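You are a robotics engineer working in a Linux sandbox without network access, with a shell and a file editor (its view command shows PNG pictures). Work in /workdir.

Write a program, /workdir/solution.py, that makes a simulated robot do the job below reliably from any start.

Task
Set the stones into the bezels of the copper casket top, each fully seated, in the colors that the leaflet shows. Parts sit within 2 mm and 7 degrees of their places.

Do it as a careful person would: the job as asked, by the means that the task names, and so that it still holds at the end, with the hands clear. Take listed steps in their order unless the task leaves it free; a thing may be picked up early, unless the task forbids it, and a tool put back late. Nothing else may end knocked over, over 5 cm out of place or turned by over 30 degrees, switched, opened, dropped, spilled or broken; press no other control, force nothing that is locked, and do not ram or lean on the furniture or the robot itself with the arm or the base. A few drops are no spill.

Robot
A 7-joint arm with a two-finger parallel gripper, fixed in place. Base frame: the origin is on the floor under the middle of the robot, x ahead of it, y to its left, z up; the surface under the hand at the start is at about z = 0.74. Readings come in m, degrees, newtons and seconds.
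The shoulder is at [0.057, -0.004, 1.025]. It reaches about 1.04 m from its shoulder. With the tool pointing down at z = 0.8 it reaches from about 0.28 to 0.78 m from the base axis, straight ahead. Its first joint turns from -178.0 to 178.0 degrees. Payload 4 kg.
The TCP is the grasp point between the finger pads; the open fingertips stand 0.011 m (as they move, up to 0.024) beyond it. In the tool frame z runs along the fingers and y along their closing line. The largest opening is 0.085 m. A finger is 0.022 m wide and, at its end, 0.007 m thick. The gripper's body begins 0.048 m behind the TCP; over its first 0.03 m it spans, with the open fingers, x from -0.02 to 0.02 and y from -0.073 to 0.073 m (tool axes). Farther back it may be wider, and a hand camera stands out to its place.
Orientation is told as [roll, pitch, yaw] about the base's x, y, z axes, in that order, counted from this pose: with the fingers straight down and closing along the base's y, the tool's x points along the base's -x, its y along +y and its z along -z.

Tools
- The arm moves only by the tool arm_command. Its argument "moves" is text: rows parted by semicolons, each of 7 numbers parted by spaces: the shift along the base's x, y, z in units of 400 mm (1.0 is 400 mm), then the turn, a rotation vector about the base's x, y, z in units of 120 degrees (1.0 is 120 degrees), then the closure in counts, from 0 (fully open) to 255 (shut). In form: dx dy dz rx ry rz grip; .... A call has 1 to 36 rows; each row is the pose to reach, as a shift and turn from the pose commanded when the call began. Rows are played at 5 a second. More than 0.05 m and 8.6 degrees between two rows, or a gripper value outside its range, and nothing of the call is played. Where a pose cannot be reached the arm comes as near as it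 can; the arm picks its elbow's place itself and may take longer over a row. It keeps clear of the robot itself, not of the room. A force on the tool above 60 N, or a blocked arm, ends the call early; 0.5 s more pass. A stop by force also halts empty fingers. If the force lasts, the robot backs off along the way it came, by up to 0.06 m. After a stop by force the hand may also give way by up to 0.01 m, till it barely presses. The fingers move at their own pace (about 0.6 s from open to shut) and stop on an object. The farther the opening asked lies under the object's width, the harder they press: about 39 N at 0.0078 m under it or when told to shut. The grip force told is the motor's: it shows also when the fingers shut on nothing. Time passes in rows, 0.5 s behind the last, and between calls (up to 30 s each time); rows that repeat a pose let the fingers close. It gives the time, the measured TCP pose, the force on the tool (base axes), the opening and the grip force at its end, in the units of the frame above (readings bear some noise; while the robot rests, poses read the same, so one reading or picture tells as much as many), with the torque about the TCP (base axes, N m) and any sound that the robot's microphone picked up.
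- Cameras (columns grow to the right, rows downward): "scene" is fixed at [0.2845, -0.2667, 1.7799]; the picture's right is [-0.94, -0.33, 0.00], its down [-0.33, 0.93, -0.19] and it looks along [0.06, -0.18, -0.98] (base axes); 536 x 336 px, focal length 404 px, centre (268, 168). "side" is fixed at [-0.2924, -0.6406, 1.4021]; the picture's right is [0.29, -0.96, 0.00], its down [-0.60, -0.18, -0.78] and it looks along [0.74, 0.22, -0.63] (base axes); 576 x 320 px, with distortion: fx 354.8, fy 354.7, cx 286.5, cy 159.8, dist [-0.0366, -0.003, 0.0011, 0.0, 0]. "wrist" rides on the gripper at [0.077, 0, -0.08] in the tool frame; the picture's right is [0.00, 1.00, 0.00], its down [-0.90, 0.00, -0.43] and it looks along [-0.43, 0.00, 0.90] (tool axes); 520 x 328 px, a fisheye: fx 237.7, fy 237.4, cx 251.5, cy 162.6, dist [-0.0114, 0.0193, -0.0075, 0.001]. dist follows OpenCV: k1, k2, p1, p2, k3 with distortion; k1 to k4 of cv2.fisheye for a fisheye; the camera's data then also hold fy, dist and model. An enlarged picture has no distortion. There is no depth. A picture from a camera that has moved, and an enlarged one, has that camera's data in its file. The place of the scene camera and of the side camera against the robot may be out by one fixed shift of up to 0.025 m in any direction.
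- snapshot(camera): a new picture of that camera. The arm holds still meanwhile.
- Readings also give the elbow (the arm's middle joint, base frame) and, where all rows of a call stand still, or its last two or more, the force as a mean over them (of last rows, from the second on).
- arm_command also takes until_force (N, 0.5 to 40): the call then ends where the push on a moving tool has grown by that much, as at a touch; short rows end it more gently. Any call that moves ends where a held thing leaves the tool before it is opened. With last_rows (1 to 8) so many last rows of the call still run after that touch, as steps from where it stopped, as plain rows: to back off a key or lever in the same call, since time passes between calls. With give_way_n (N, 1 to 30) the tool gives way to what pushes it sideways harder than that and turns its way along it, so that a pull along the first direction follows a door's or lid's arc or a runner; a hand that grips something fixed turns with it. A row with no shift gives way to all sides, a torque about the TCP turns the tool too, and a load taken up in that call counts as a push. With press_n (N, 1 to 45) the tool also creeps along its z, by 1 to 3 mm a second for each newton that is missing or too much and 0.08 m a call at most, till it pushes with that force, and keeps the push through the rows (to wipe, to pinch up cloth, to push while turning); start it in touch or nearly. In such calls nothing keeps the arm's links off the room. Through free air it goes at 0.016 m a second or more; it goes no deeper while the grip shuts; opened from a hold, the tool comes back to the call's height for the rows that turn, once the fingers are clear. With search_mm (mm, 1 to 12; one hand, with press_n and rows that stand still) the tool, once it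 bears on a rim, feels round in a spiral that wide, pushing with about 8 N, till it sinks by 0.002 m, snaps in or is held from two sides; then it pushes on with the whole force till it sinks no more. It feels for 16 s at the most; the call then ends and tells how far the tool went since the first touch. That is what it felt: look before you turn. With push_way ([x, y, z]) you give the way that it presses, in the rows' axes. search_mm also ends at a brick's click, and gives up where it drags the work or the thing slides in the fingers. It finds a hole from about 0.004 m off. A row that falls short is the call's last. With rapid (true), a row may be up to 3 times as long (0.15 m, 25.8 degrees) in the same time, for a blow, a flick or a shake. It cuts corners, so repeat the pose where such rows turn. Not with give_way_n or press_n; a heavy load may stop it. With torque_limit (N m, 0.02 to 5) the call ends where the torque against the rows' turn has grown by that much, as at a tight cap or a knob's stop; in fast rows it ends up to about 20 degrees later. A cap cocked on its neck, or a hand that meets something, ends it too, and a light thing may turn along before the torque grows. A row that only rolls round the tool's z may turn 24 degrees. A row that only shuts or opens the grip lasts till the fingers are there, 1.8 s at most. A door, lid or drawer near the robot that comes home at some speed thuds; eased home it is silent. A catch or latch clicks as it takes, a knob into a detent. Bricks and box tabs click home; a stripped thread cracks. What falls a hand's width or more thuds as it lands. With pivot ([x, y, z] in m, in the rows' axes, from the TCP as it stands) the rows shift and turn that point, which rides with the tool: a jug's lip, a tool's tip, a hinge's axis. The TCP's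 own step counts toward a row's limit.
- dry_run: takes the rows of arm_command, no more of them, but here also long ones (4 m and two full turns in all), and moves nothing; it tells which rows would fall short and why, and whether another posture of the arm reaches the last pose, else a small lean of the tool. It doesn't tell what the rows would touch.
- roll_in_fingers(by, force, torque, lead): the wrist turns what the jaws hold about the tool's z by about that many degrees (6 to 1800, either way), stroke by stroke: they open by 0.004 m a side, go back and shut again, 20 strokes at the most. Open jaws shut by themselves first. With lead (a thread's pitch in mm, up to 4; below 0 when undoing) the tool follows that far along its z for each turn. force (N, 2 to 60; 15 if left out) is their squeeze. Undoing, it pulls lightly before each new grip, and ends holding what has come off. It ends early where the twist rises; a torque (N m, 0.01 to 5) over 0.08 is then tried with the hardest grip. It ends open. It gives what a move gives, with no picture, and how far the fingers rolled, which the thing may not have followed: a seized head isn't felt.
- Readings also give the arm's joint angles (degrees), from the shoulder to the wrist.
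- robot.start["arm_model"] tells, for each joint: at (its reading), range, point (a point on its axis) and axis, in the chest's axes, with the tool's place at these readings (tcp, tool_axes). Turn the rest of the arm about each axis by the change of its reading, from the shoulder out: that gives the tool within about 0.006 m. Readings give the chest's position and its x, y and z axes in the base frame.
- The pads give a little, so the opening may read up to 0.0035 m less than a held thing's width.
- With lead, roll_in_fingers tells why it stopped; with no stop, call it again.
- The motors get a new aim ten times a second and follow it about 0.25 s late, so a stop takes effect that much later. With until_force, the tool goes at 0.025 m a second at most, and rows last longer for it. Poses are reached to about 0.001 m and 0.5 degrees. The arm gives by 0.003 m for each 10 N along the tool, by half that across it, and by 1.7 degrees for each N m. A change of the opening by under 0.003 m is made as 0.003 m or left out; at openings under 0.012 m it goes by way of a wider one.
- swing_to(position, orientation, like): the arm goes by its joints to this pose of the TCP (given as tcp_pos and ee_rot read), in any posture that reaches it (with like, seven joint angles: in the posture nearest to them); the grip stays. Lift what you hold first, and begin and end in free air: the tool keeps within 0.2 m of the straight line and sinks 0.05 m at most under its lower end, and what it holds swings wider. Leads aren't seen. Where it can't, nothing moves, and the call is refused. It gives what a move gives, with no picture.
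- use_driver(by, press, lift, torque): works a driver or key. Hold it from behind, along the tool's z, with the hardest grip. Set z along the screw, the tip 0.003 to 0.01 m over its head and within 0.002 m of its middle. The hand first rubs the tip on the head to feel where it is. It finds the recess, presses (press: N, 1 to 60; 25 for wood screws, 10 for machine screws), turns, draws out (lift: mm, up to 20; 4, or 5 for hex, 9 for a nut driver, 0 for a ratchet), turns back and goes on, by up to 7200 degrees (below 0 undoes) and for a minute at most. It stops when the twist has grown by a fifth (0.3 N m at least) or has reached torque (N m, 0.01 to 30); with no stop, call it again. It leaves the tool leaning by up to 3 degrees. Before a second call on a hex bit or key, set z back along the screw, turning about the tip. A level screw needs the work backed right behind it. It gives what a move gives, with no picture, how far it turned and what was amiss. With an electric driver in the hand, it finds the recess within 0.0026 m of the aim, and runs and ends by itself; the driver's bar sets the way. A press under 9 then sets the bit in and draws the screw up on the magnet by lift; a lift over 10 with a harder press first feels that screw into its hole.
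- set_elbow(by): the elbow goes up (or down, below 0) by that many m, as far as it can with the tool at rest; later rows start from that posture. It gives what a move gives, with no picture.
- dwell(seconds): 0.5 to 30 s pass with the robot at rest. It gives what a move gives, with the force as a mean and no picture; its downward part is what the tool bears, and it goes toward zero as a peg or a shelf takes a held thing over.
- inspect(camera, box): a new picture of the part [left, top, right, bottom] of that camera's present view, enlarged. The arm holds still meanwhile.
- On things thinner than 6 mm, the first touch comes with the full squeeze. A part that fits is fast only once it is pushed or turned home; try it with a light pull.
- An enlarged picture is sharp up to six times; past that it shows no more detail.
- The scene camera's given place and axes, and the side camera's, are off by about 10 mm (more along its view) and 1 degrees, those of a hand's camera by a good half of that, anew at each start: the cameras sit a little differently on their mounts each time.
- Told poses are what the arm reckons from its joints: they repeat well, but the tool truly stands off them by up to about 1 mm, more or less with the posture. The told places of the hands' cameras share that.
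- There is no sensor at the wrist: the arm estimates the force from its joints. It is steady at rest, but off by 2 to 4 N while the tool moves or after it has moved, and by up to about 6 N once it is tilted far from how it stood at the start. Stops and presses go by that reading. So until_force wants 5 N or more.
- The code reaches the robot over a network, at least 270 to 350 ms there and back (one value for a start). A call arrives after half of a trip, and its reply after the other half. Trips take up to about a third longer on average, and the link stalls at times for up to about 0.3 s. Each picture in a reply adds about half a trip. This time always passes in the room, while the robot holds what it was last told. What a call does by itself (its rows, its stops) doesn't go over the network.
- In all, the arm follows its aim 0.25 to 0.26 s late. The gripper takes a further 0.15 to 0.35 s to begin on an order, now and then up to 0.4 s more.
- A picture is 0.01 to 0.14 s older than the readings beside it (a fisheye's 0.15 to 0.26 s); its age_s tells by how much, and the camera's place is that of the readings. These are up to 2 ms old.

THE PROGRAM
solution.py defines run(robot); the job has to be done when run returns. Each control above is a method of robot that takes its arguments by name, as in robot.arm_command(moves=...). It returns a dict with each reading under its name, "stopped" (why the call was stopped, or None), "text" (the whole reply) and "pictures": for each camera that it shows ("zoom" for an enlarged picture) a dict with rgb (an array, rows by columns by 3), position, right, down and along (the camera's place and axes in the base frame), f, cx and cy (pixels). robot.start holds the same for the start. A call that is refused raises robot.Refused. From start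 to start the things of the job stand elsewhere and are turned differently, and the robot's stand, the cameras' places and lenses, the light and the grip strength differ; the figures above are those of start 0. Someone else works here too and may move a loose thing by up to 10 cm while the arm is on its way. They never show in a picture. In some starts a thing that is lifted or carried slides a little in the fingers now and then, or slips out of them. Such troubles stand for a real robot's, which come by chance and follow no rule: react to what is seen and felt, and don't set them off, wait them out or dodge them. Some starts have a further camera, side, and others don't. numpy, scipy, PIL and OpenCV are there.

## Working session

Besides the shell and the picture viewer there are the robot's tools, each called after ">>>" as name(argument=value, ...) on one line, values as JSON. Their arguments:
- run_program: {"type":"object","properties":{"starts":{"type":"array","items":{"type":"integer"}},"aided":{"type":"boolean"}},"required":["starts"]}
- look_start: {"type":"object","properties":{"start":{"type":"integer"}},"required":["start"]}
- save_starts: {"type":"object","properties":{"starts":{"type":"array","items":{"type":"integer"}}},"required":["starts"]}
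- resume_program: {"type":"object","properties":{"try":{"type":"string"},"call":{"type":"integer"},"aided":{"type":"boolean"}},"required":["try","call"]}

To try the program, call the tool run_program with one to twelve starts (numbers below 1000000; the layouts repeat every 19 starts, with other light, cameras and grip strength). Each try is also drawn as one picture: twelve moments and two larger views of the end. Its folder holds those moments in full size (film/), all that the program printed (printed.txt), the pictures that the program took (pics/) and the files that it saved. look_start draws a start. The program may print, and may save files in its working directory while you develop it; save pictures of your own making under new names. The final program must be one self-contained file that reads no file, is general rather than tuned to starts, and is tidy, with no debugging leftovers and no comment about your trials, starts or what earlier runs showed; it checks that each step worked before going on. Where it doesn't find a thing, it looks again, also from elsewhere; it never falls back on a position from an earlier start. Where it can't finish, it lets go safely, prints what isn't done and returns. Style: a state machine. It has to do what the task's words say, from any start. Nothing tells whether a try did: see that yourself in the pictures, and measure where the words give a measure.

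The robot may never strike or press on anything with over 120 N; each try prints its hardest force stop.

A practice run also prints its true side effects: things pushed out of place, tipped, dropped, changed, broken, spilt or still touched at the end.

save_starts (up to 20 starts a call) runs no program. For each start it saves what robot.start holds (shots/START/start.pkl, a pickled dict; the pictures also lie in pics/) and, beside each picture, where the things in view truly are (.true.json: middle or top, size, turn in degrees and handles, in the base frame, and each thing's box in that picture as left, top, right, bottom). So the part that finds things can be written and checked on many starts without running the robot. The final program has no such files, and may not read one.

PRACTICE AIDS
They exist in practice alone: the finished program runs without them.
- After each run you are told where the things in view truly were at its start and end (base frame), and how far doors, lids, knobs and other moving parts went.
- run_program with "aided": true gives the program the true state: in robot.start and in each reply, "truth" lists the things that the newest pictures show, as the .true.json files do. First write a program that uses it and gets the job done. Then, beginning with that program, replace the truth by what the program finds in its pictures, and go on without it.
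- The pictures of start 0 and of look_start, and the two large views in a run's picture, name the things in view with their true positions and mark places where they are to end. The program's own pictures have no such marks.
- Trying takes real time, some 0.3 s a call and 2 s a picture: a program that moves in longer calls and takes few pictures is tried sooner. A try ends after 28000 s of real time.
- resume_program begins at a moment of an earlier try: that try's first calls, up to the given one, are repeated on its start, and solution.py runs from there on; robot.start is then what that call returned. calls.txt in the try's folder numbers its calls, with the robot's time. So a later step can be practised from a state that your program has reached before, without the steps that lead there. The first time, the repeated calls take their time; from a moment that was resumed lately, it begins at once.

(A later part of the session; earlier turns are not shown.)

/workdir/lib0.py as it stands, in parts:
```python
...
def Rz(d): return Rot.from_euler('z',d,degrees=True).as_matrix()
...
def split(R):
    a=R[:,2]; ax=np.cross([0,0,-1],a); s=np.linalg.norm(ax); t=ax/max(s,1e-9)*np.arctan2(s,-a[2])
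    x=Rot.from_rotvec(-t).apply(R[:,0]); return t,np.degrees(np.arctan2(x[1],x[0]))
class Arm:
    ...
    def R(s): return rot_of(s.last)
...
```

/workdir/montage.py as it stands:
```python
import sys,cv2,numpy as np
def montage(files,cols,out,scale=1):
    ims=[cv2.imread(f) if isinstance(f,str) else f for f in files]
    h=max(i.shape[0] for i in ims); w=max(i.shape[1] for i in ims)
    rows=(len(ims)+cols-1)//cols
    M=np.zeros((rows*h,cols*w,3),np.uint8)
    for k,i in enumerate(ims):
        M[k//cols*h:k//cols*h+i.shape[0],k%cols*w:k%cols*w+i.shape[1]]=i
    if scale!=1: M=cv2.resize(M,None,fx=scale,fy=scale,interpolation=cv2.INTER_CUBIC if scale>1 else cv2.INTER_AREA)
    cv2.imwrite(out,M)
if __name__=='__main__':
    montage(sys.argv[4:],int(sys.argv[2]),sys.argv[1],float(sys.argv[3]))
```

>>> run_program(starts=[1], aided=true)

```text
start 1: the program ran to its end; ended at 365 s after 228 calls; force stops 0; side effects: none; picture: runs/004_start1/film.png
truly, at the start (base frame, m): copper casket top middle [0.314, -0.496, 0.753], turned -48.0 degrees; yellow round cabochon middle [0.551, -0.331, 0.757], turned -113.0 degrees; purple teardrop cabochon middle [0.574, -0.259, 0.757], turned -93.0 degrees; purple teardrop cabochon middle [0.2, -0.664, 0.757], turned -49.0 degrees; purple teardrop cabochon middle [0.343, -0.193, 0.748], turned -128.0 degrees; purple teardrop cabochon middle [0.169, -0.776, 0.757], turned -87.0 degrees; purple teardrop cabochon middle [0.05, -0.539, 0.748], turned -143.0 degrees; green leaf cabochon middle [0.033, -0.685, 0.757], turned -68.0 degrees; green leaf cabochon middle [0.423, -0.315, 0.757], turned -144.0 degrees; green leaf cabochon middle [0.632, -0.347, 0.757], turned 97.0 degrees; green leaf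 cabochon middle [0.086, -0.785, 0.757], turned -44.0 degrees; red square cabochon middle [0.585, -0.402, 0.757], turned -112.0 degrees; blue square cabochon middle [0.312, -0.264, 0.748], turned -109.0 degrees; red square cabochon middle [0.215, -0.758, 0.757], turned 168.0 degrees; blue square cabochon middle [0.477, -0.365, 0.757], turned 45.0 degrees; black square cabochon middle [0.149, -0.614, 0.757], turned -23.0 degrees
truly, at the end (base frame, m): copper casket top middle [0.314, -0.496, 0.753], turned -48.0 degrees; yellow round cabochon middle [0.551, -0.331, 0.757], turned -113.0 degrees; purple teardrop cabochon middle [0.574, -0.259, 0.757], turned -93.0 degrees; purple teardrop cabochon middle [0.2, -0.664, 0.757], turned -49.0 degrees; purple teardrop cabochon middle [0.343, -0.193, 0.748], turned -128.0 degrees; purple teardrop cabochon middle [0.169, -0.776, 0.757], turned -87.0 degrees; purple teardrop cabochon middle [0.05, -0.539, 0.748], turned -143.0 degrees; green leaf cabochon middle [0.033, -0.685, 0.757], turned -68.0 degrees; green leaf cabochon middle [0.423, -0.315, 0.757], turned -144.0 degrees; green leaf cabochon middle [0.632, -0.347, 0.757], turned 97.0 degrees; green leaf cabochon middle [0.086, -0.785, 0.757], turned -44.0 degrees; red square cabochon middle [0.585, -0.402, 0.757], turned -112.0 degrees; blue square cabochon middle [0.312, -0.264, 0.748], turned -109.0 degrees; red square cabochon middle [0.215, -0.758, 0.757], turned 168.0 degrees; blue square cabochon middle [0.477, -0.365, 0.757], turned 45.0 degrees; cabochon board middle [0.538, -0.343, 0.744], turned -133.0 degrees
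34, 0.02, 0.017], 'yaw': -143.0, 'tilt': 0, 'foot_top_z': [0.74, 0.757]}, {'name': 'green leaf cabochon', 'centre': [0.033, -0.685, 0.757], 'size': [0.04, 0.018, 0.017], 'yaw': -68.0, 'tilt': 0, 'foot_top_z': [0.749, 0.766]}, {'name': 'green leaf cabochon', 'centre': [0.423, -0.315, 0.757], 'size': [0.04, 0.018, 0.017], 'yaw': -144.0, 'tilt': 0, 'foot_top_z': [0.749, 0.766]}, {'name': 'green leaf cabochon', 'centre': [0.632, -0.347, 0.757], 'size': [0.04, 0.018, 0.017], 'yaw': 97.0, 'tilt': 0, 'foot_top_z': [0.749, 0.766]}, {'name': 'green leaf cabochon', 'centre': [0.086, -0.785, 0.757], 'size': [0.04, 0.018, 0.017], 'yaw': -44.0, 'tilt': 0, 'foot_top_z': [0.749, 0.766]}, {'name': 'red square cabochon', 'centre': [0.585, -0.402, 0.757], 'size': [0.018, 0.018, 0.017], 'yaw': -112.0, 'tilt': 0, 'foot_top_z': [0.749, 0.766]}, {'name': 'blue square cabochon', 'centre': [0.312, -0.264, 0.748], 'size': [0.018, 0.018, 0.017], 'yaw': -109.0, 'tilt': 0, 'foot_top_z': [0.74, 0.757]}, {'name': 'red square cabochon', 'centre': [0.215, -0.758, 0.757], 'size': [0.018, 0.018, 0.017], 'yaw': 168.0, 'tilt': 0, 'foot_top_z': [0.749, 0.766]}, {'name': 'blue square cabochon', 'centre': [0.477, -0.365, 0.757], 'size': [0.018, 0.018, 0.017], 'yaw': 45.0, 'tilt': 0, 'foot_top_z': [0.749, 0.766]}, {'name': 'black square cabochon', 'centre': [0.149, -0.614, 0.757], 'size': [0.018, 0.018, 0.017], 'yaw': -23.0, 'tilt': 0, 'foot_top_z': [0.749, 0.766]}], 'pictures': {}}
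go [ 0.2684 -0.407   0.915 ] err [-0.2  0.4  1.1] [-0.  -0.1  0.1] F [0.0, -1.0, 0.1] w 0.085 0.0 None [-79, 30, -24, 95, 14, 58, -12]
go [ 0.5571 -0.3875  0.87  ] err [-0.9  2.1 -2.6] [-0.3 -0.   0. ] F [-0.1, -1.3, -2.4] w 0.085 0.1 None [-45, 79, 4, 2, -20, 117, 136]
go [ 0.5313 -0.3363  0.9002] err [ 0.2  0.2 -0.2] [ 0.   0.  -0.2] F [-0.6, 0.1, -0.2] w 0.085 0.1 None [-19, 46, 34, 70, -25, 71, 108]
go [ 0.5315 -0.3361  0.9   ] err [0. 0. 0.] [0. 0. 0.] F [-0.7, 0.0, -0.3] w 0.0519 0.1 None [-19, 46, 34, 70, -25, 71, 108]
go [ 0.5315 -0.3361  0.9   ] err [0. 0. 0.] [0. 0. 0.] F [-0.7, 0.0, -0.1] w 0.0281 0.1 None [-19, 46, 34, 70, -25, 71, 108]
go [ 0.5315 -0.3361  0.9   ] err [0. 0. 0.] [0. 0. 0.] F [-0.7, -0.1, -0.3] w 0.0179 0.0 None [-19, 46, 34, 70, -25, 71, 108]
go [ 0.5315 -0.3361  0.9   ] err [0. 0. 0.] [0. 0. 0.] F [-0.8, -0.1, -0.2] w 0.0086 0.0 None [-19, 46, 34, 70, -25, 71, 108]
go [ 0.5315 -0.3361  0.9   ] err [0. 0. 0.] [0. 0. 0.] F [-0.7, 0.0, -0.1] w 0.0 16.0 None [-19, 46, 34, 70, -25, 71, 108]
```

```bash
cd /workdir; ls runs
```

```text
002_start3
003_start3
004_start1
```

```bash
cd /workdir; cut -c1-420 runs/004_start1/printed.txt | head -30; P=runs/004_start1/pics; ls $P/*zoom.png | wc -l; F=($P/*zoom.png); python3 montage.py v/a.png 4 0.9 ${F[0]} ${F[2]} ${F[6]} ${F[25]} ${F[9]} ${F[14]} ${F[18]} ${F[22]} ${F[54]} ${F[55]} ${F[57]} ${F[59]}; python3 montage.py v/b.png 7 0.52 ${F[@]:26:28}
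```

```text
go [ 0.2775 -0.4248  0.985 ] err [0.3 0.1 0.2] [-0.   0.1 -0. ] F [-1.3, 0.8, -0.5] w 0.085 0.1 None [-92, 34, -50, 83, 27, 75, 67]
go [ 0.3241 -0.4805  0.9692] err [-0.8 -0.6 -0.1] [ 0.3 -0.1  0.1] F [-0.5, 1.1, -1.7] w 0.085 0.0 None [-86, 46, -53, 69, 35, 81, 95]
go [ 0.3325 -0.497   0.9692] err [-0.3  0.3 -0.3] [ 0.   0.1 -0.4] F [-0.8, 1.5, -0.8] w 0.085 0.0 None [-80, 44, -40, 64, 27, 80, 40]
go [ 0.29   -0.4493  0.9632] err [-0.   0.6  0.1] [-0.2 -0.   0. ] F [0.8, 0.1, -0.1] w 0.085 0.0 None [-84, 21, -28, 104, 18, 38, -16]
go [ 0.3039 -0.5115  0.9692] err [ 0.8 -0.1  0.1] [0.1 0.  0.3] F [-0.1, 1.3, 0.1] w 0.085 0.0 None [-70, 39, -12, 65, 7, 77, -63]
go [ 0.2955 -0.495   0.9692] err [-0.  -0.5  0. ] [-0.2 -0.3 -0.2] F [-0.8, -1.1, -0.9] w 0.085 0.0 None [-63, 36, 3, 71, -2, 73, -117]
go [ 0.3759 -0.4643  0.9578] err [-1.1 -0.1  0.6] [0.1 0.2 0.1] F [0.3, 1.3, 0.0] w 0.085 0.0 None [-41, 44, 5, 63, 20, 82, -112]
go [ 0.2511 -0.5282  0.9574] err [ 1.9  0.9 -0.8] [-0.   0.2  0. ] F [-1.2, 0.7, -0.4] w 0.085 0.1 None [-83, 41, -10, 65, -8, 77, -76]
go [ 0.2521 -0.5277  0.9578] err [ 0.6  0.3 -0.4] [-0.  -0.1 -0.1] F [-1.2, -1.3, -1.0] w 0.085 0.0 None [-105, 55, -57, 62, 19, 81, 88]
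go [ 0.3769 -0.4638  0.9574] err [-0.8 -0.7 -0.3] [-0.3  0.3 -0.3] F [-0.8, 0.8, -0.9] w 0.085 0.1 None [-66, 47, -40, 64, 41, 87, 55]
go [ 0.2912 -0.4515  1.015 ] err [ 0.1 -0.9 -0.3] [-0.2  0.1  0. ] F [0.0, -0.8, -1.0] w 0.085 0.0 None [-90, 59, -76, 50, 41, 112, 124]
go [ 0.314 -0.496  0.965] err [-0.4  0.1 -0. ] [ 0.3  0.2 -0.1] F [0.1, 1.4, 1.0] w 0.085 0.0 None [-45, 24, 24, 134, 13, -38, -17]
{'stopped': None, 'text': 'would fall short: row 2 (row 2: joint 4 at its end (1 is at the shoulder); short by 0.048 m and 0.0 degrees; no clear posture reaches the last pose from here)', 'would fall short': 'row 2 (row 2: joint 4 at its end (1 is at the shoulder); short by 0.048 m and 0.0 degrees; no clear posture reaches the last pose from here)', 'truth': [{'name': 'copper casket top', 'centre': [0.314, -0.496, 0.
go [ 0.2684 -0.407   0.915 ] err [-0.2  0.4  1.1] [-0.  -0.1  0.1] F [0.0, -1.0, 0.1] w 0.085 0.0 None [-79, 30, -24, 95, 14, 58, -12]
go [ 0.5571 -0.3875  0.87  ] err [-0.9  2.1 -2.6] [-0.3 -0.   0. ] F [-0.1, -1.3, -2.4] w 0.085 0.1 None [-45, 79, 4, 2, -20, 117, 136]
go [ 0.5313 -0.3363  0.9002] err [ 0.2  0.2 -0.2] [ 0.   0.  -0.2] F [-0.6, 0.1, -0.2] w 0.085 0.1 None [-19, 46, 34, 70, -25, 71, 108]
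go [ 0.5315 -0.3361  0.9   ] err [0. 0. 0.] [0. 0. 0.] F [-0.7, 0.0, -0.3] w 0.0519 0.1 None [-19, 46, 34, 70, -25, 71, 108]
go [ 0.5315 -0.3361  0.9   ] err [0. 0. 0.] [0. 0. 0.] F [-0.7, 0.0, -0.1] w 0.0281 0.1 None [-19, 46, 34, 70, -25, 71, 108]
go [ 0.5315 -0.3361  0.9   ] err [0. 0. 0.] [0. 0. 0.] F [-0.7, -0.1, -0.3] w 0.0179 0.0 None [-19, 46, 34, 70, -25, 71, 108]
go [ 0.5315 -0.3361  0.9   ] err [0. 0. 0.] [0. 0. 0.] F [-0.8, -0.1, -0.2] w 0.0086 0.0 None [-19, 46, 34, 70, -25, 71, 108]
go [ 0.5315 -0.3361  0.9   ] err [0. 0. 0.] [0. 0. 0.] F [-0.7, 0.0, -0.1] w 0.0 16.0 None [-19, 46, 34, 70, -25, 71, 108]
60
```

View /workdir/v/a.png

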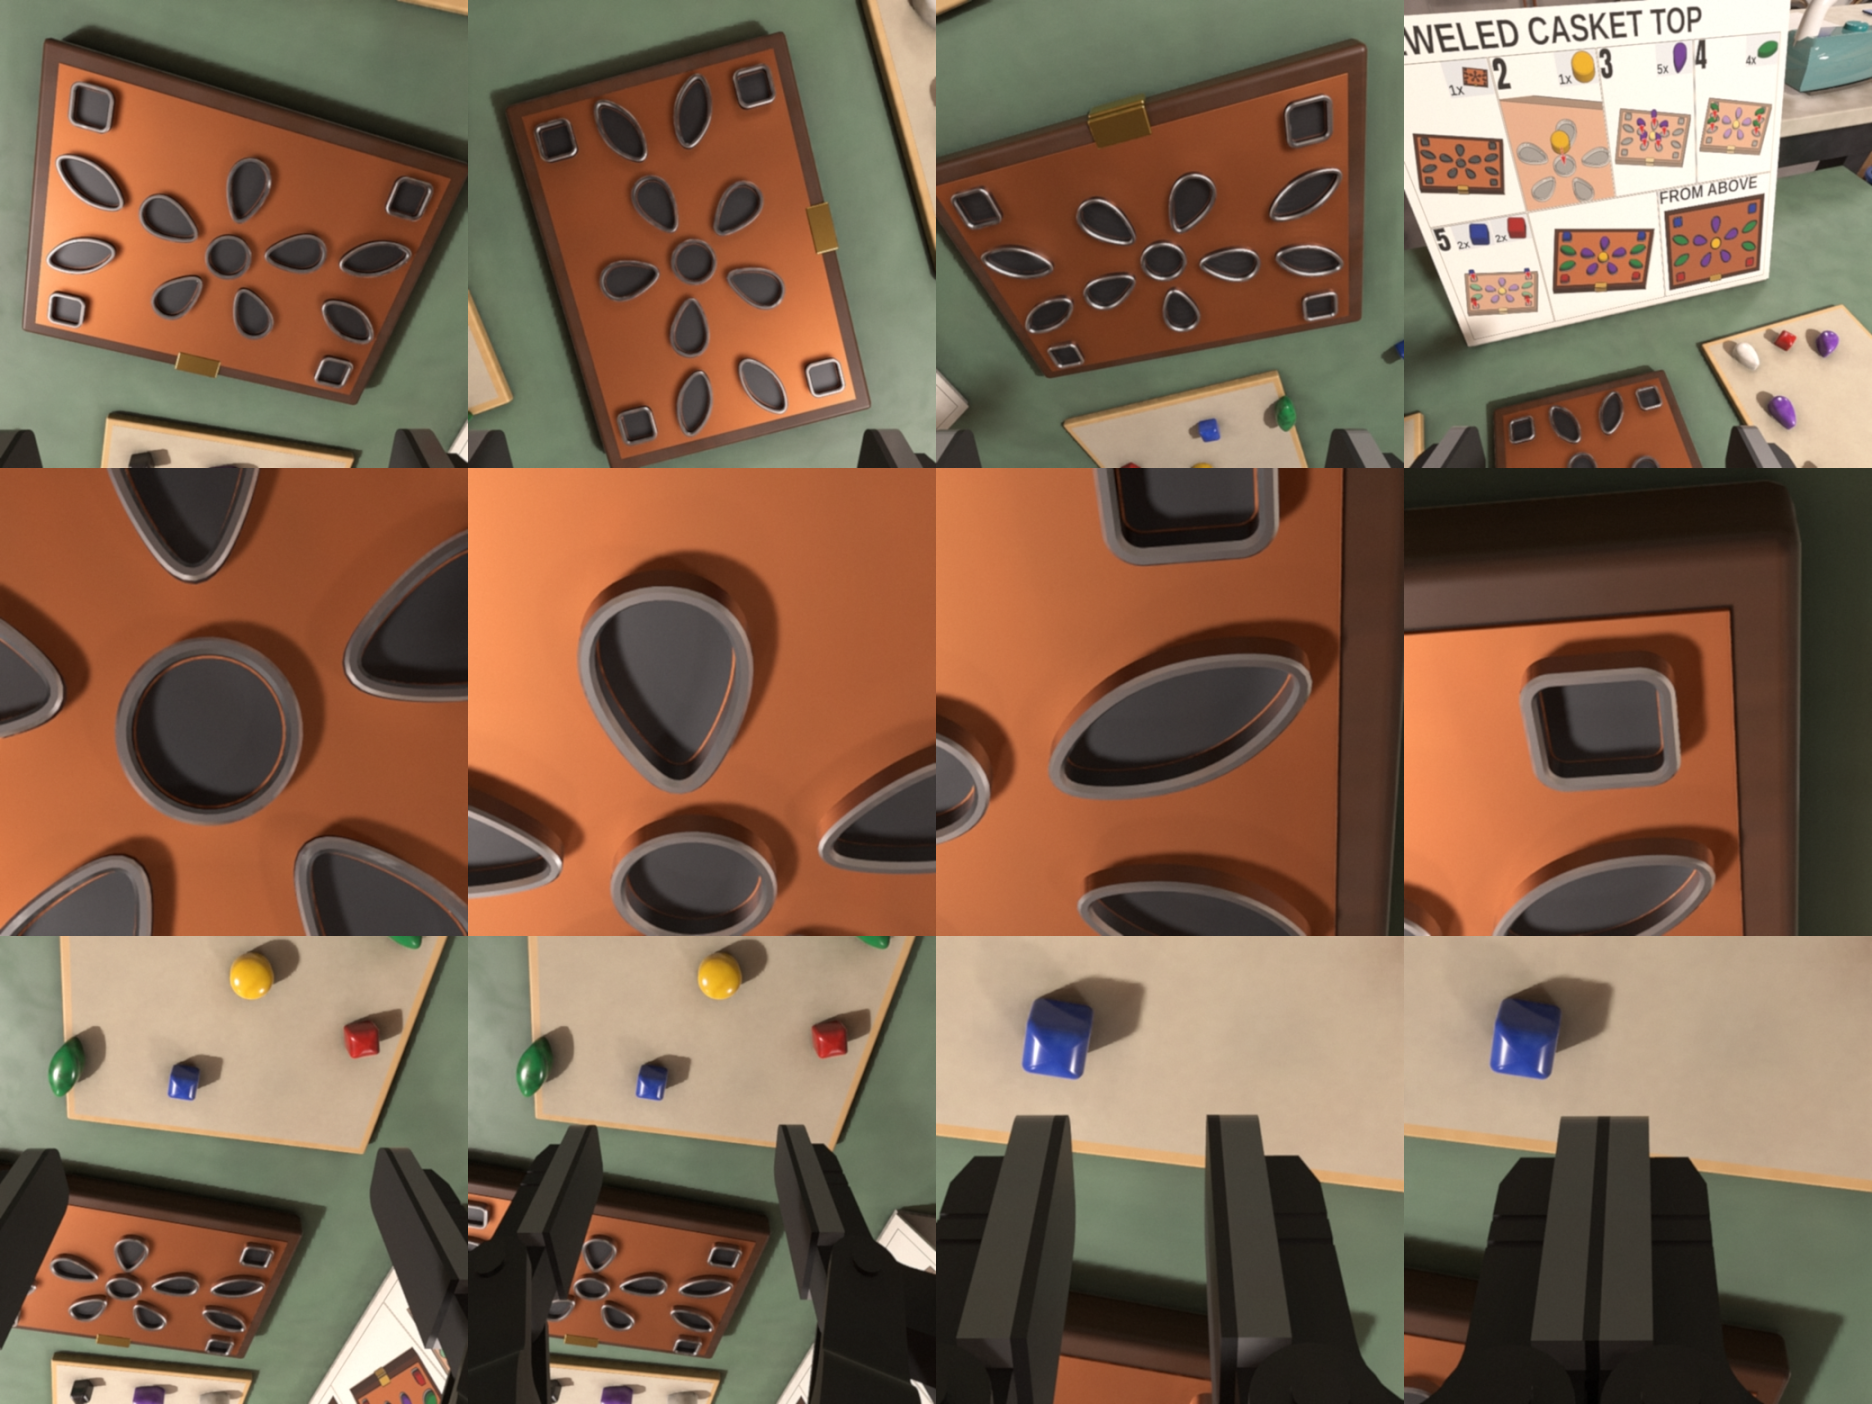

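View /workdir/v/b.png

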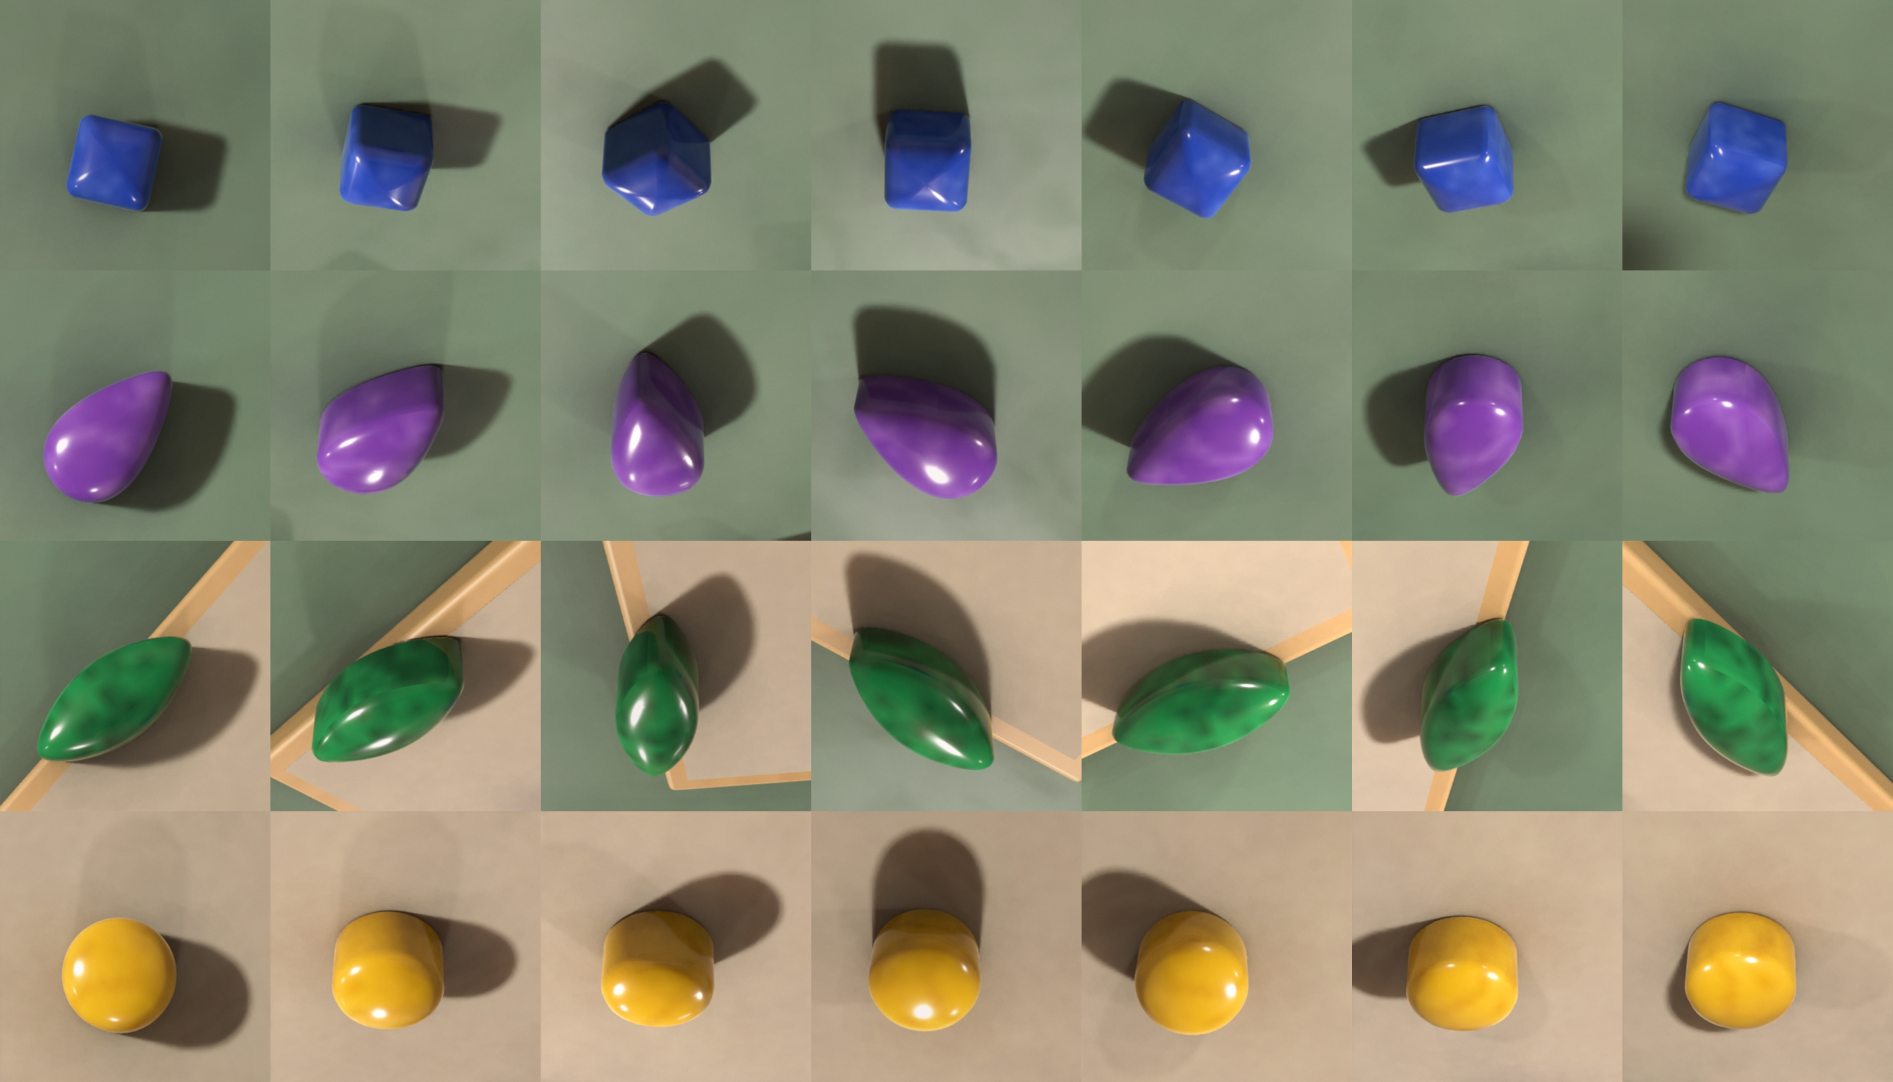

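```bash
cd /workdir; cat > fit1.py <<'E'
import pickle,numpy as np,cv2
from lib0 import *
from scipy.optimize import least_squares
from scipy import ndimage as ni
log=pickle.load(open('runs/004_start1/log.pkl','rb'))
def cam(e,x):
    p=e['pic']; R=np.array([p['right'],p['down'],p['along']]).T
    U,_,V=np.linalg.svd(R); R=U@V
    return p['position']+R@x[:3], R@Rot.from_rotvec(x[3:6]).as_matrix()
def back(e,x,uv,z):
    p=e['pic']; o,R=cam(e,x)
    d=np.c_[(uv[:,0]-p['cx'])/p['f'],(uv[:,1]-p['cy'])/p['f'],np.ones(len(uv))]@R.T
    return o+d*((z-o[2])/d[:,2])[:,None]
def blobs(rgb):
    f=cv2.GaussianBlur(rgb.astype(np.float32),(0,0),0.6)+3
    s=(f[...,0]-f[...,2])/(f[...,0]+f[...,2])
    k=4; S=cv2.resize(s,None,fx=k,fy=k,interpolation=cv2.INTER_CUBIC)
    cop=S>0.30
    cs,h=cv2.findContours(cop.astype(np.uint8),cv2.RETR_CCOMP,cv2.CHAIN_APPROX_NONE)
    out=[]
    for c,hh in zip(cs,h[0]):
        if hh[3]>=0 and cv2.contourArea(c)>250*k*k: out.append((cv2.convexHull(c)[:,0]+0.5)/k)
    return out,s
def centroid(P):
    m=cv2.moments((P[:,:2]*1000).astype(np.float32)); return np.array([m['m10'],m['m01']])/m['m00']/1000,m
if __name__=='__main__':
    C=np.array([0.314,-0.496]); yaw=-48
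    obs=[]; model=[]
    for i,e in enumerate(log[:25]):
        bl,s=blobs(e['pic']['rgb'])
        if i in(0,14): print(np.percentile(s,[5,25,50,75,95]))
        for b in bl:
            c,m=centroid(back(e,np.zeros(6),b,0.766))
            if not 400<m['m00']<900: continue
            l=Rz(-yaw)[:2,:2]@(c-C)
            j=[k for k,mm in enumerate(model) if np.linalg.norm(mm-l)<0.016]
            if not j: model.append(l); j=[len(model)-1]
            obs.append((i,j[0],b))
    n=len(model); print(n,len(obs))
    def res(x):
        r=[]
        for i,j,b in obs:
            c,_=centroid(back(log[i],x,b,x[6])); r+=list((Rz(-yaw)[:2,:2]@(c-C)-x[7+2*j:9+2*j])*1000)
        return np.array(r)
    x0=np.r_[np.zeros(6),0.766,np.ravel(model)]
    s=least_squares(res,x0,loss='soft_l1',f_scale=0.3,diff_step=None,jac='3-point',x_scale=1e-3) if 0 else None
    x=x0.copy()
    for it in range(6):
        r=res(x); J=np.array([(res(x+np.eye(len(x))[k]*1e-3)-r)/1e-3 for k in range(len(x))]).T
        w=1/np.sqrt(1+(r/0.5)**2); x=x-np.linalg.lstsq(J*w[:,None],r*w,rcond=None)[0]
    r=res(x).reshape(-1,2); print('cam',x[:3]*1000,np.degrees(x[3:6]),'z',x[6],'rms',r.std())
    for i in range(25):
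        rr=r[[o[0]==i for o in obs]]
        if len(rr): print(i,len(rr),rr.mean(0).round(2),rr.std(0).round(2))
    print((x[7:].reshape(-1,2)*1000).round(2))
    pickle.dump((x,obs),open('fit1.pkl','wb'))
E
python3 fit1.py
```

```text
[0.04044511 0.04803281 0.14002255 0.47358452 0.52743955]
[0.04147616 0.27420522 0.47974107 0.49844997 0.55689824]
11 90
cam [ 4.55028964 -6.29529472  7.3582794 ] [-0.03199241  0.00378679  0.19580431] z 0.7648979399701401 rms 0.22255123618642128
0 10 [-0.1  -0.04] [0.1  0.12]
1 7 [ 0.06 -0.03] [0.17 0.1 ]
2 10 [0.19 0.01] [0.09 0.16]
3 10 [ 0.05 -0.15] [0.06 0.15]
4 10 [-0.1  -0.19] [0.17 0.15]
5 9 [-0.08  0.34] [0.05 0.1 ]
6 6 [0.05 0.42] [0.09 0.22]
7 10 [-0.02 -0.23] [0.15 0.11]
8 5 [-0.03  0.19] [0.1  0.22]
9 2 [0.16 0.2 ] [0.07 0.03]
10 1 [-0.11 -0.6 ] [0. 0.]
11 1 [0.03 0.47] [0. 0.]
12 1 [0.04 0.1 ] [0. 0.]
13 2 [-0.06  0.45] [0.07 0.08]
16 1 [ 0.01 -0.04] [0. 0.]
17 1 [-0.  0.] [0. 0.]
21 1 [0.01 0.46] [0. 0.]
22 1 [ 0.02 -0.65] [0. 0.]
23 1 [0.12 0.29] [0. 0.]
24 1 [-0.41 -0.18] [0. 0.]
[[ 9.754e+01 -6.573e+01]
 [-9.862e+01 -6.522e+01]
 [ 2.635e+01 -3.637e+01]
 [-2.709e+01 -3.619e+01]
 [-1.800e-01  6.500e-01]
 [ 4.312e+01  1.454e+01]
 [-4.347e+01  1.483e+01]
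 [ 9.805e+01  6.642e+01]
 [-5.000e-02  4.618e+01]
 [-9.808e+01  6.709e+01]
 [ 9.304e+01  2.484e+01]]
```

```bash
cd /workdir; sed -i 's/400<m\[.m00.\]<900/400<m["m00"]<1100/' fit1.py; python3 fit1.py | tail -15; cat > fit2.py <<'E'
from fit1 import *
np.set_printoptions(suppress=True,linewidth=200,precision=2)
x,obs=pickle.load(open('fit1.pkl','rb')); M=x[7:].reshape(-1,2)
C=np.array([0.314,-0.496]); yaw=-48
sq=M[(abs(M[:,0])>.09)&(abs(M[:,1])>.05)]; c0=sq.mean(0)
ideal=np.sign(sq)*[.098,.066]; d=np.arctan2((ideal[:,0]*(sq-c0)[:,1]-ideal[:,1]*(sq-c0)[:,0]).sum(),(ideal*(sq-c0)).sum())
C=C+Rz(yaw)[:2,:2]@c0; yaw+=np.degrees(d); print(C,yaw)
M=(M-c0)@Rz(-np.degrees(d))[:2,:2].T
ang=np.radians(np.arange(0,360,15)); D=np.c_[np.cos(ang),np.sin(ang)]
for j,m in enumerate(M):
    H=[];A=[];cl=[]
    for i,jj,b in obs:
        if jj!=j: continue
        P=(back(log[i],x,b,x[6])[:,:2]-C)@Rz(-yaw)[:2,:2].T; c,mm=centroid(P)
        a=0.5*np.degrees(np.arctan2(2*mm['mu11'],mm['mu20']-mm['mu02']))
        if abs(m[1])>.06 or np.linalg.norm(m)<.01: a=0
        if .03<np.linalg.norm(m)<.06: a=np.degrees(np.arctan2(m[1],m[0]))
        A.append(a); H.append((((P-c)@Rz(-a)[:2,:2].T)@D.T).max(0)*1000); cl.append(i>8)
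    H=np.array(H); cl=np.array(cl)
    print(m*1000,'r %.2f'%(np.linalg.norm(m)*1000),'ang %.2f'%np.median(A)); 
    if cl.any(): print('   far ',np.median(H[~cl],0)[:13]); print('   near',np.median(H[cl],0)[:13],cl.sum())
# rectified views
ims=[]
for i in [9,10,13,14,17,18,21,22]:
    e=log[i]; p=e['pic']; o,R=cam(e,x)
    ctr={2:(0,0),3:(0,.044),4:(.093,.025),5:(.098,.066)}[(i-1)//4]
    g=(np.arange(600)-299.5)/10000; X,Y=np.meshgrid(g+ctr[0],-g+ctr[1])
    W=np.stack([X,Y],-1)@Rz(yaw)[:2,:2].T+C; W=np.dstack([W,np.full(X.shape,x[6])]); q=(W-o)@R
    im=cv2.remap(p['rgb'],(q[...,0]/q[...,2]*p['f']+p['cx']-.5).astype('f4'),(q[...,1]/q[...,2]*p['f']+p['cy']-.5).astype('f4'),cv2.INTER_CUBIC)
    im=np.clip(im*1.5,0,255).astype('u1')
    for k in range(0,600,50): im[297:303,k]=255; im[k,297:303]=255
    ims.append(im[...,::-1]); dd=(np.r_[Rz(yaw)[:2,:2]@ctr+C,x[6]]-o); print(i,(Rz(-yaw)@dd/-dd[2]))
from montage import montage; montage(ims,4,'v/a.png',0.8)
E
python3 fit2.py
```

```text
24 1 [-0.41 -0.26] [0. 0.]
[[ 9.761e+01 -6.565e+01]
 [ 9.280e+01 -2.353e+01]
 [-9.860e+01 -6.533e+01]
 [ 2.640e+01 -3.630e+01]
 [-2.715e+01 -3.629e+01]
 [ 9.300e+01  2.460e+01]
 [-9.345e+01 -2.316e+01]
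 [-1.800e-01  6.500e-01]
 [ 4.314e+01  1.462e+01]
 [-4.352e+01  1.481e+01]
 [ 9.804e+01  6.649e+01]
 [-8.000e-02  4.630e+01]
 [-9.335e+01  2.490e+01]
 [-9.816e+01  6.703e+01]]
[ 0.31 -0.5 ] -48.14549900556594
[ 98.05 -66.03] r 118.22 ang 0.00
[ 93.14 -23.93] r 96.16 ang -23.40
[-98.16 -66.21] r 118.40 ang 0.00
[ 26.78 -36.86] r 45.56 ang -54.01
[-26.78 -37.  ] r 45.67 ang -125.89
[93.22 24.21] r 96.31 ang 24.84
   far  [23.76 23.02 21.26 18.34 15.16 13.05 12.36 13.06 15.08 18.27 21.23 23.19 23.88]
   near [23.25 22.54 20.72 17.98 14.9  12.79 12.13 12.7  14.89 18.06 20.87 22.64 23.29] 5
[-93.11 -24.04] r 96.16 ang 24.61
[0.1  0.02] r 0.10 ang 0.00
   far  [15.49 15.38 15.46 15.31 15.41 15.43 15.48 15.23 15.22 15.15 15.16 15.33 15.38]
   near [15.13 15.13 15.09 15.13 15.19 15.18 15.15 15.07 15.04 15.06 15.06 15.11 15.14] 5
[43.38 14.09] r 45.61 ang 18.00
[-43.28  14.07] r 45.51 ang 161.99
[98.15 66.1 ] r 118.33 ang 0.00
   far  [12.8  13.99 14.76 15.07 14.72 13.84 12.63 13.89 14.72 15.05 14.69 13.85 12.67]
   near [12.26 13.67 14.54 14.88 14.58 13.67 12.26 13.67 14.57 14.85 14.57 13.62 12.19] 4
[ 0.08 45.67] r 45.67 ang 89.90
   far  [19.04 18.7  18.05 17.17 15.98 14.69 13.63 13.1  14.41 17.27 19.79 21.3  21.74]
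   near [18.71 18.46 17.92 17.04 15.87 14.51 13.33 12.74 14.03 16.93 19.47 21.14 21.67] 5
[-93.13  24.03] r 96.18 ang -24.50
[-98.05  66.14] r 118.27 ang 0.00
9 [-0.03  0.01 -1.  ]
10 [-0.1  -0.83 -1.  ]
13 [-0.02  0.05 -1.  ]
14 [-0.1  -0.77 -1.  ]
17 [-0.    0.02 -1.  ]
18 [-0.07 -0.82 -1.  ]
21 [-0.04  0.02 -1.  ]
22 [-0.12 -0.81 -1.  ]
```

View /workdir/v/a.png

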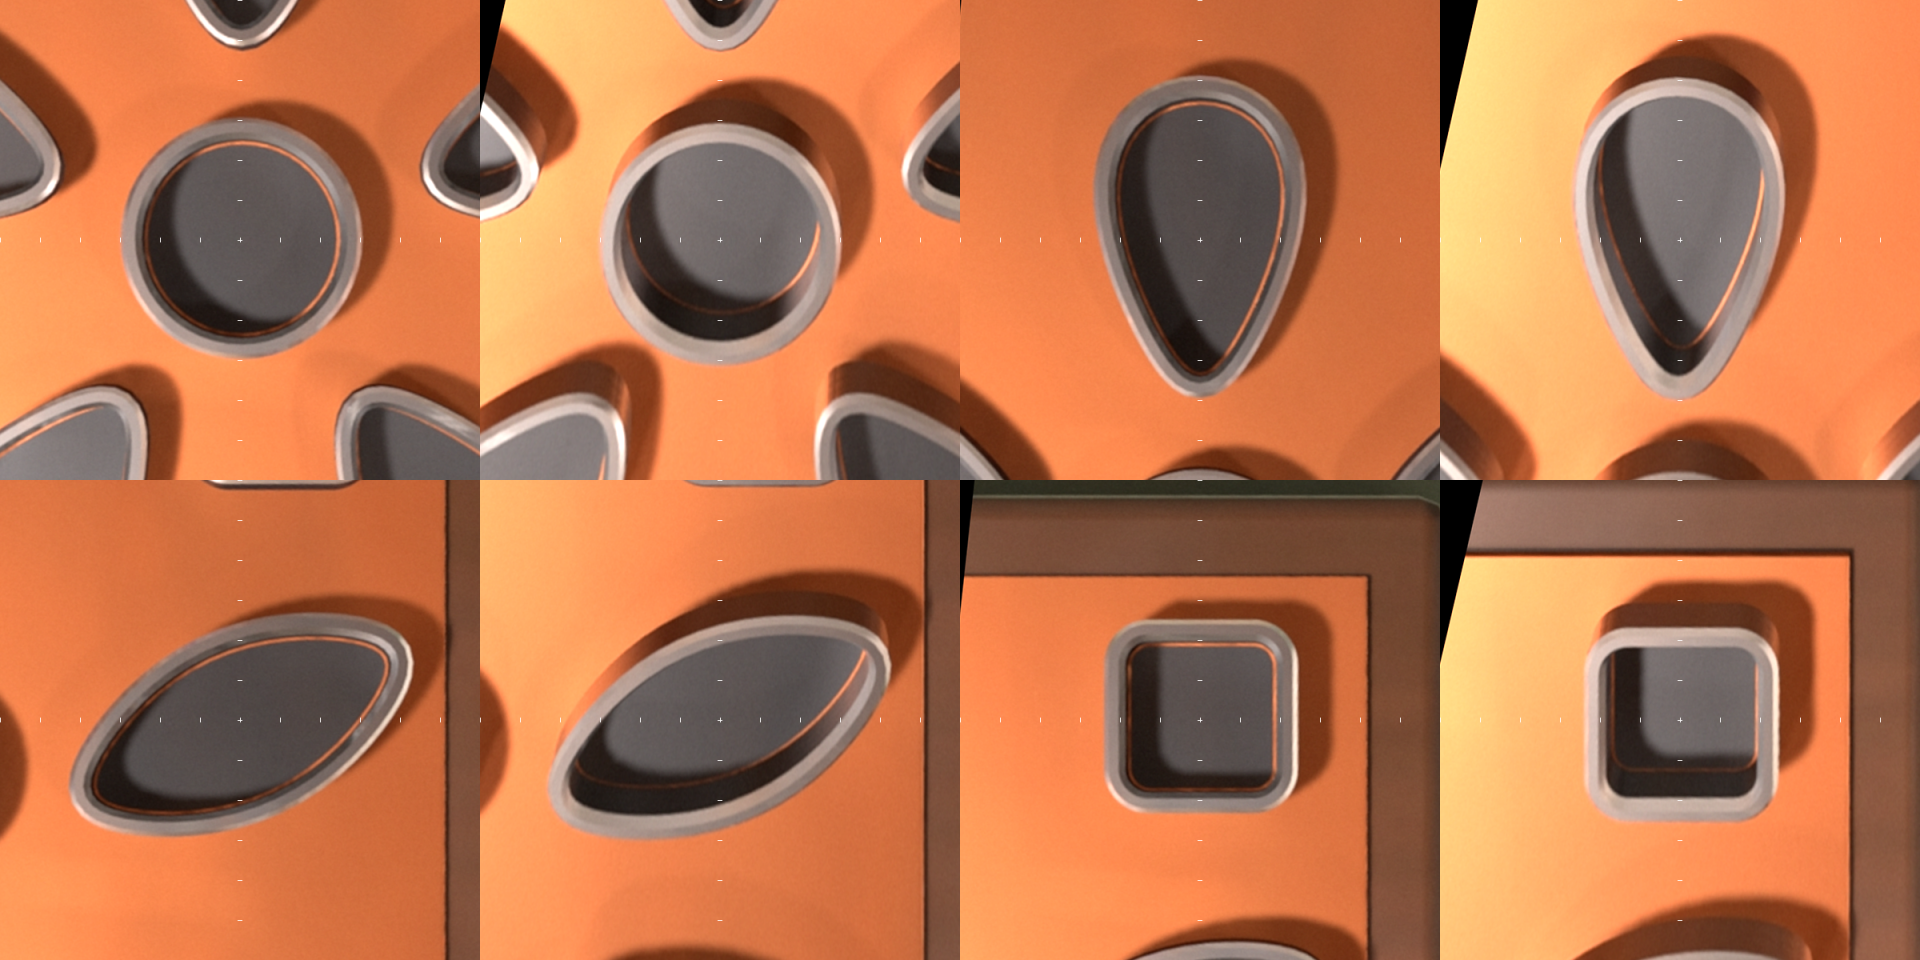

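```bash
cd /workdir
cat > col1.py <<'E'
import pickle,json,numpy as np,cv2
np.set_printoptions(suppress=True,linewidth=200,precision=2)
def chroma(rgb):
    L=np.log(rgb.astype('f4')+8); return np.stack([L[...,0]-L[...,1],L[...,2]-L[...,1]],-1)
dirs=dict(yellow=(0.2,-1),red=(1,0),green=(-1,-.4),blue=(-.5,1),purple=(.6,.8),copper=(.8,-.6))
for camn in ['wrist','scene']:
  for s in range(19):
    st=pickle.load(open(f'shots/{s}/start.pkl','rb')); rgb=st['pictures'][camn]['rgb']; ch=chroma(rgb)
    out={}
    for t in json.load(open(f'shots/{s}/pics/000_{camn}.true.json'))['things']:
        k=t['name'].split()[0]
        if k not in dirs: continue
        l,tp,r,b=t['box']; P=ch[max(tp,0):b,max(l,0):r].reshape(-1,2)
        if len(P)<20: continue
        sc=P@dirs[k]; out.setdefault(k,[]).append(np.median(P[sc>=np.percentile(sc,80)],0))
    g=(ch[...,0]<-.08)&(ch[...,1]<-.05)&(rgb[...,1]>40)
    print(camn,s,'table',np.median(ch[g],0),int(np.median(rgb[g][:,1])),' '.join(k[0]+str(np.median(out[k],0)) for k in dirs if k in out))
E
python3 col1.py
```

```text
wrist 0 table [-0.16 -0.17] 116 y[ 0.25 -1.4 ] r[ 1.02 -0.12] g[-0.57 -0.42] b[-0.22  0.63] p[0.39 0.65] c[ 0.55 -0.46]Traceback (most recent call last):
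  File "/workdir/col1.py", line 13, in <module>
    l,tp,r,b=t['box']; P=ch[max(tp,0):b,max(l,0):r].reshape(-1,2)
             ~^^^^^^^
KeyError: 'box'
```

```bash
cd /workdir; sed -i "s/if k not in dirs: continue/if k not in dirs or 'box' not in t: continue/" col1.py; python3 col1.py
```

```text
wrist 0 table [-0.16 -0.17] 116 y[ 0.25 -1.4 ] r[ 1.02 -0.12] g[-0.57 -0.42] b[-0.22  0.63] p[0.39 0.65] c[ 0.55 -0.46]
wrist 1 table [-0.11 -0.19] 136 y[ 0.26 -0.9 ] r[ 0.92 -0.13] g[-0.67 -0.52] b[-0.18  0.59] p[0.45 0.63] c[ 0.59 -0.48]
wrist 2 table [-0.2  -0.16] 143 r[ 0.94 -0.13] g[-0.98 -0.52] b[-0.32  0.64] p[0.36 0.64] c[ 0.49 -0.44]
wrist 3 table [-0.14 -0.2 ] 130 y[ 0.24 -1.07] r[ 1.04 -0.15] g[-0.7  -0.52] b[-0.15  0.6 ] p[0.45 0.66] c[ 0.57 -0.5 ]
wrist 4 table [-0.18 -0.12] 108 y[ 0.21 -1.22] r[ 1.03 -0.06] g[-0.89 -0.46] b[-0.32  0.77] p[0.35 0.61] c[ 0.49 -0.36]
wrist 5 table [-0.14 -0.22] 140 y[ 0.23 -1.22] r[ 1.13 -0.2 ] g[-0.78 -0.57] b[-0.29  0.65] p[0.47 0.65] c[ 0.58 -0.54]
wrist 6 table [-0.13 -0.16] 123 y[ 0.29 -1.18] r[ 1.27 -0.12] g[-0.71 -0.49] b[-0.22  0.7 ] p[0.51 0.74] c[ 0.52 -0.38]
wrist 7 table [-0.11 -0.19] 141 y[ 0.24 -0.93] r[ 0.85 -0.15] g[-0.7  -0.52] b[-0.2  0.6] p[0.45 0.62] c[ 0.59 -0.48]
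wrist 8 table [-0.1  -0.21] 98 y[ 0.29 -1.2 ] r[ 1.31 -0.19] g[-0.69 -0.53] b[-0.25  0.63] p[0.47 0.56] c[ 0.62 -0.53]
wrist 9 table [-0.16 -0.15] 136 y[ 0.23 -1.2 ] r[ 0.97 -0.1 ] g[-0.69 -0.47] b[-0.29  0.74] p[0.39 0.62] c[ 0.53 -0.42]
wrist 10 table [-0.19 -0.19] 110 y[ 0.23 -1.2 ] r[ 1.07 -0.14] g[-0.81 -0.52] b[-0.33  0.71] p[0.44 0.72] c[ 0.45 -0.4 ]
wrist 11 table [-0.1  -0.24] 104 y[ 0.31 -1.22] r[ 0.99 -0.23] g[-0.51 -0.56] b[-0.21  0.63] p[0.43 0.49] c[ 0.55 -0.47]
wrist 12 table [-0.22 -0.13] 97 y[ 0.18 -1.08] r[ 1.04 -0.09] g[-0.97 -0.49] p[0.39 0.74] c[ 0.5  -0.44]
wrist 13 table [-0.16 -0.14] 124 y[ 0.23 -1.1 ] r[ 0.91 -0.07] g[-0.61 -0.43] b[-0.24  0.68] p[0.32 0.38] c[ 0.45 -0.34]
wrist 14 table [-0.15 -0.19] 109 y[ 0.23 -1.24] r[ 0.76 -0.23] g[-0.66 -0.49] b[-0.26  0.66] p[0.41 0.62] c[ 0.54 -0.48]
wrist 15 table [-0.17 -0.16] 135 y[ 0.23 -1.24] r[ 1.07 -0.13] g[-0.84 -0.49] b[-0.31  0.73] p[0.43 0.7 ] c[ 0.55 -0.47]
wrist 16 table [-0.19 -0.15] 142 y[ 0.2  -0.81] r[ 1.04 -0.13] g[-0.66 -0.44] b[-0.18  0.58] p[0.41 0.72] c[ 0.51 -0.46]
wrist 17 table [-0.16 -0.17] 151 y[ 0.22 -1.03] r[ 1.01 -0.11] g[-0.72 -0.5 ] b[-0.25  0.64] p[0.41 0.65] c[ 0.55 -0.48]
wrist 18 table [-0.15 -0.18] 136 y[ 0.24 -1.09] r[ 1.   -0.13] g[-0.72 -0.51] b[-0.2   0.57] p[0.43 0.63] c[ 0.56 -0.5 ]
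scene 0 table [-0.12 -0.19] 113 y[ 0.28 -1.64] r[ 1.11 -0.16] g[-0.7  -0.51] b[-0.15  0.64] p[0.47 0.68] c[ 0.57 -0.48]
scene 1 table [-0.15 -0.17] 124 y[ 0.24 -1.29] r[ 1.19 -0.14] g[-0.86 -0.55] b[-0.29  0.74] p[0.49 0.74] c[ 0.58 -0.5 ]
scene 2 table [-0.15 -0.18] 115 y[ 0.25 -1.17] r[ 0.97 -0.13] g[-0.75 -0.51] b[-0.24  0.65] p[0.43 0.65] c[ 0.54 -0.47]
scene 3 table [-0.22 -0.13] 99 y[ 0.17 -1.01] r[ 1.02 -0.11] g[-0.77 -0.44] b[-0.3   0.69] p[0.39 0.71] c[ 0.48 -0.43]
scene 4 table [-0.15 -0.16] 128 y[ 0.24 -1.02] r[ 1.11 -0.14] g[-0.75 -0.5 ] b[-0.17  0.66] p[0.47 0.7 ] c[ 0.56 -0.45]
scene 5 table [-0.15 -0.16] 124 y[ 0.25 -1.23] r[ 1.13 -0.15] g[-0.75 -0.49] b[-0.24  0.73] p[0.47 0.75] c[ 0.56 -0.49]
scene 6 table [-0.21 -0.1 ] 111 y[ 0.21 -1.14] r[ 1.16 -0.02] g[-0.83 -0.42] b[-0.34  0.79] p[0.43 0.81] c[ 0.51 -0.4 ]
scene 7 table [-0.1 -0.2] 132 y[ 0.28 -1.19] r[ 1.01 -0.16] g[-0.6  -0.51] b[-0.16  0.64] p[0.5  0.64] c[ 0.62 -0.51]
scene 8 table [-0.12 -0.19] 111 y[ 0.28 -1.19] r[ 1.22 -0.17] g[-0.69 -0.49] b[-0.27  0.67] p[0.48 0.69] c[ 0.57 -0.48]
scene 9 table [-0.16 -0.16] 125 y[ 0.25 -0.87] r[ 1.1  -0.12] g[-0.75 -0.52] b[-0.18  0.65] p[0.47 0.75] c[ 0.56 -0.45]
scene 10 table [-0.13 -0.2 ] 110 y[ 0.27 -1.24] r[ 1.11 -0.16] g[-0.75 -0.53] b[-0.24  0.69] p[0.5  0.72] c[ 0.58 -0.51]
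scene 11 table [-0.16 -0.19] 113 y[ 0.25 -1.2 ] r[ 1.04 -0.14] g[-0.74 -0.52] b[-0.28  0.7 ] p[0.44 0.66] c[ 0.55 -0.5 ]
scene 12 table [-0.14 -0.17] 100 y[ 0.26 -1.22] r[ 1.27 -0.18] g[-0.8  -0.56] b[-0.36  0.77] p[0.5  0.75] c[ 0.58 -0.47]
scene 13 table [-0.13 -0.16] 113 y[ 0.26 -0.94] r[ 1.01 -0.13] g[-0.6  -0.45] b[-0.24  0.64] p[0.43 0.65] c[ 0.58 -0.46]
scene 14 table [-0.13 -0.2 ] 112 y[ 0.27 -0.93] r[ 1.3  -0.25] g[-0.68 -0.51] b[-0.23  0.67] p[0.41 0.59] c[ 0.55 -0.48]
scene 15 table [-0.13 -0.16] 126 y[ 0.27 -1.24] r[ 1.23 -0.16] g[-0.76 -0.56] b[-0.23  0.74] p[0.51 0.73] c[ 0.57 -0.47]
scene 16 table [-0.18 -0.15] 108 y[ 0.24 -1.22] r[ 1.18 -0.1 ] g[-0.79 -0.48] b[-0.3   0.74] p[0.42 0.73] c[ 0.52 -0.45]
scene 17 table [-0.13 -0.19] 116 y[ 0.26 -1.15] r[ 1.11 -0.17] g[-0.7  -0.52] b[-0.21  0.65] p[0.45 0.66] c[ 0.55 -0.48]
scene 18 table [-0.16 -0.14] 109 y[ 0.27 -1.18] r[ 1.1  -0.12] g[-0.78 -0.48] b[-0.24  0.72] p[0.5  0.79] c[ 0.48 -0.36]
```

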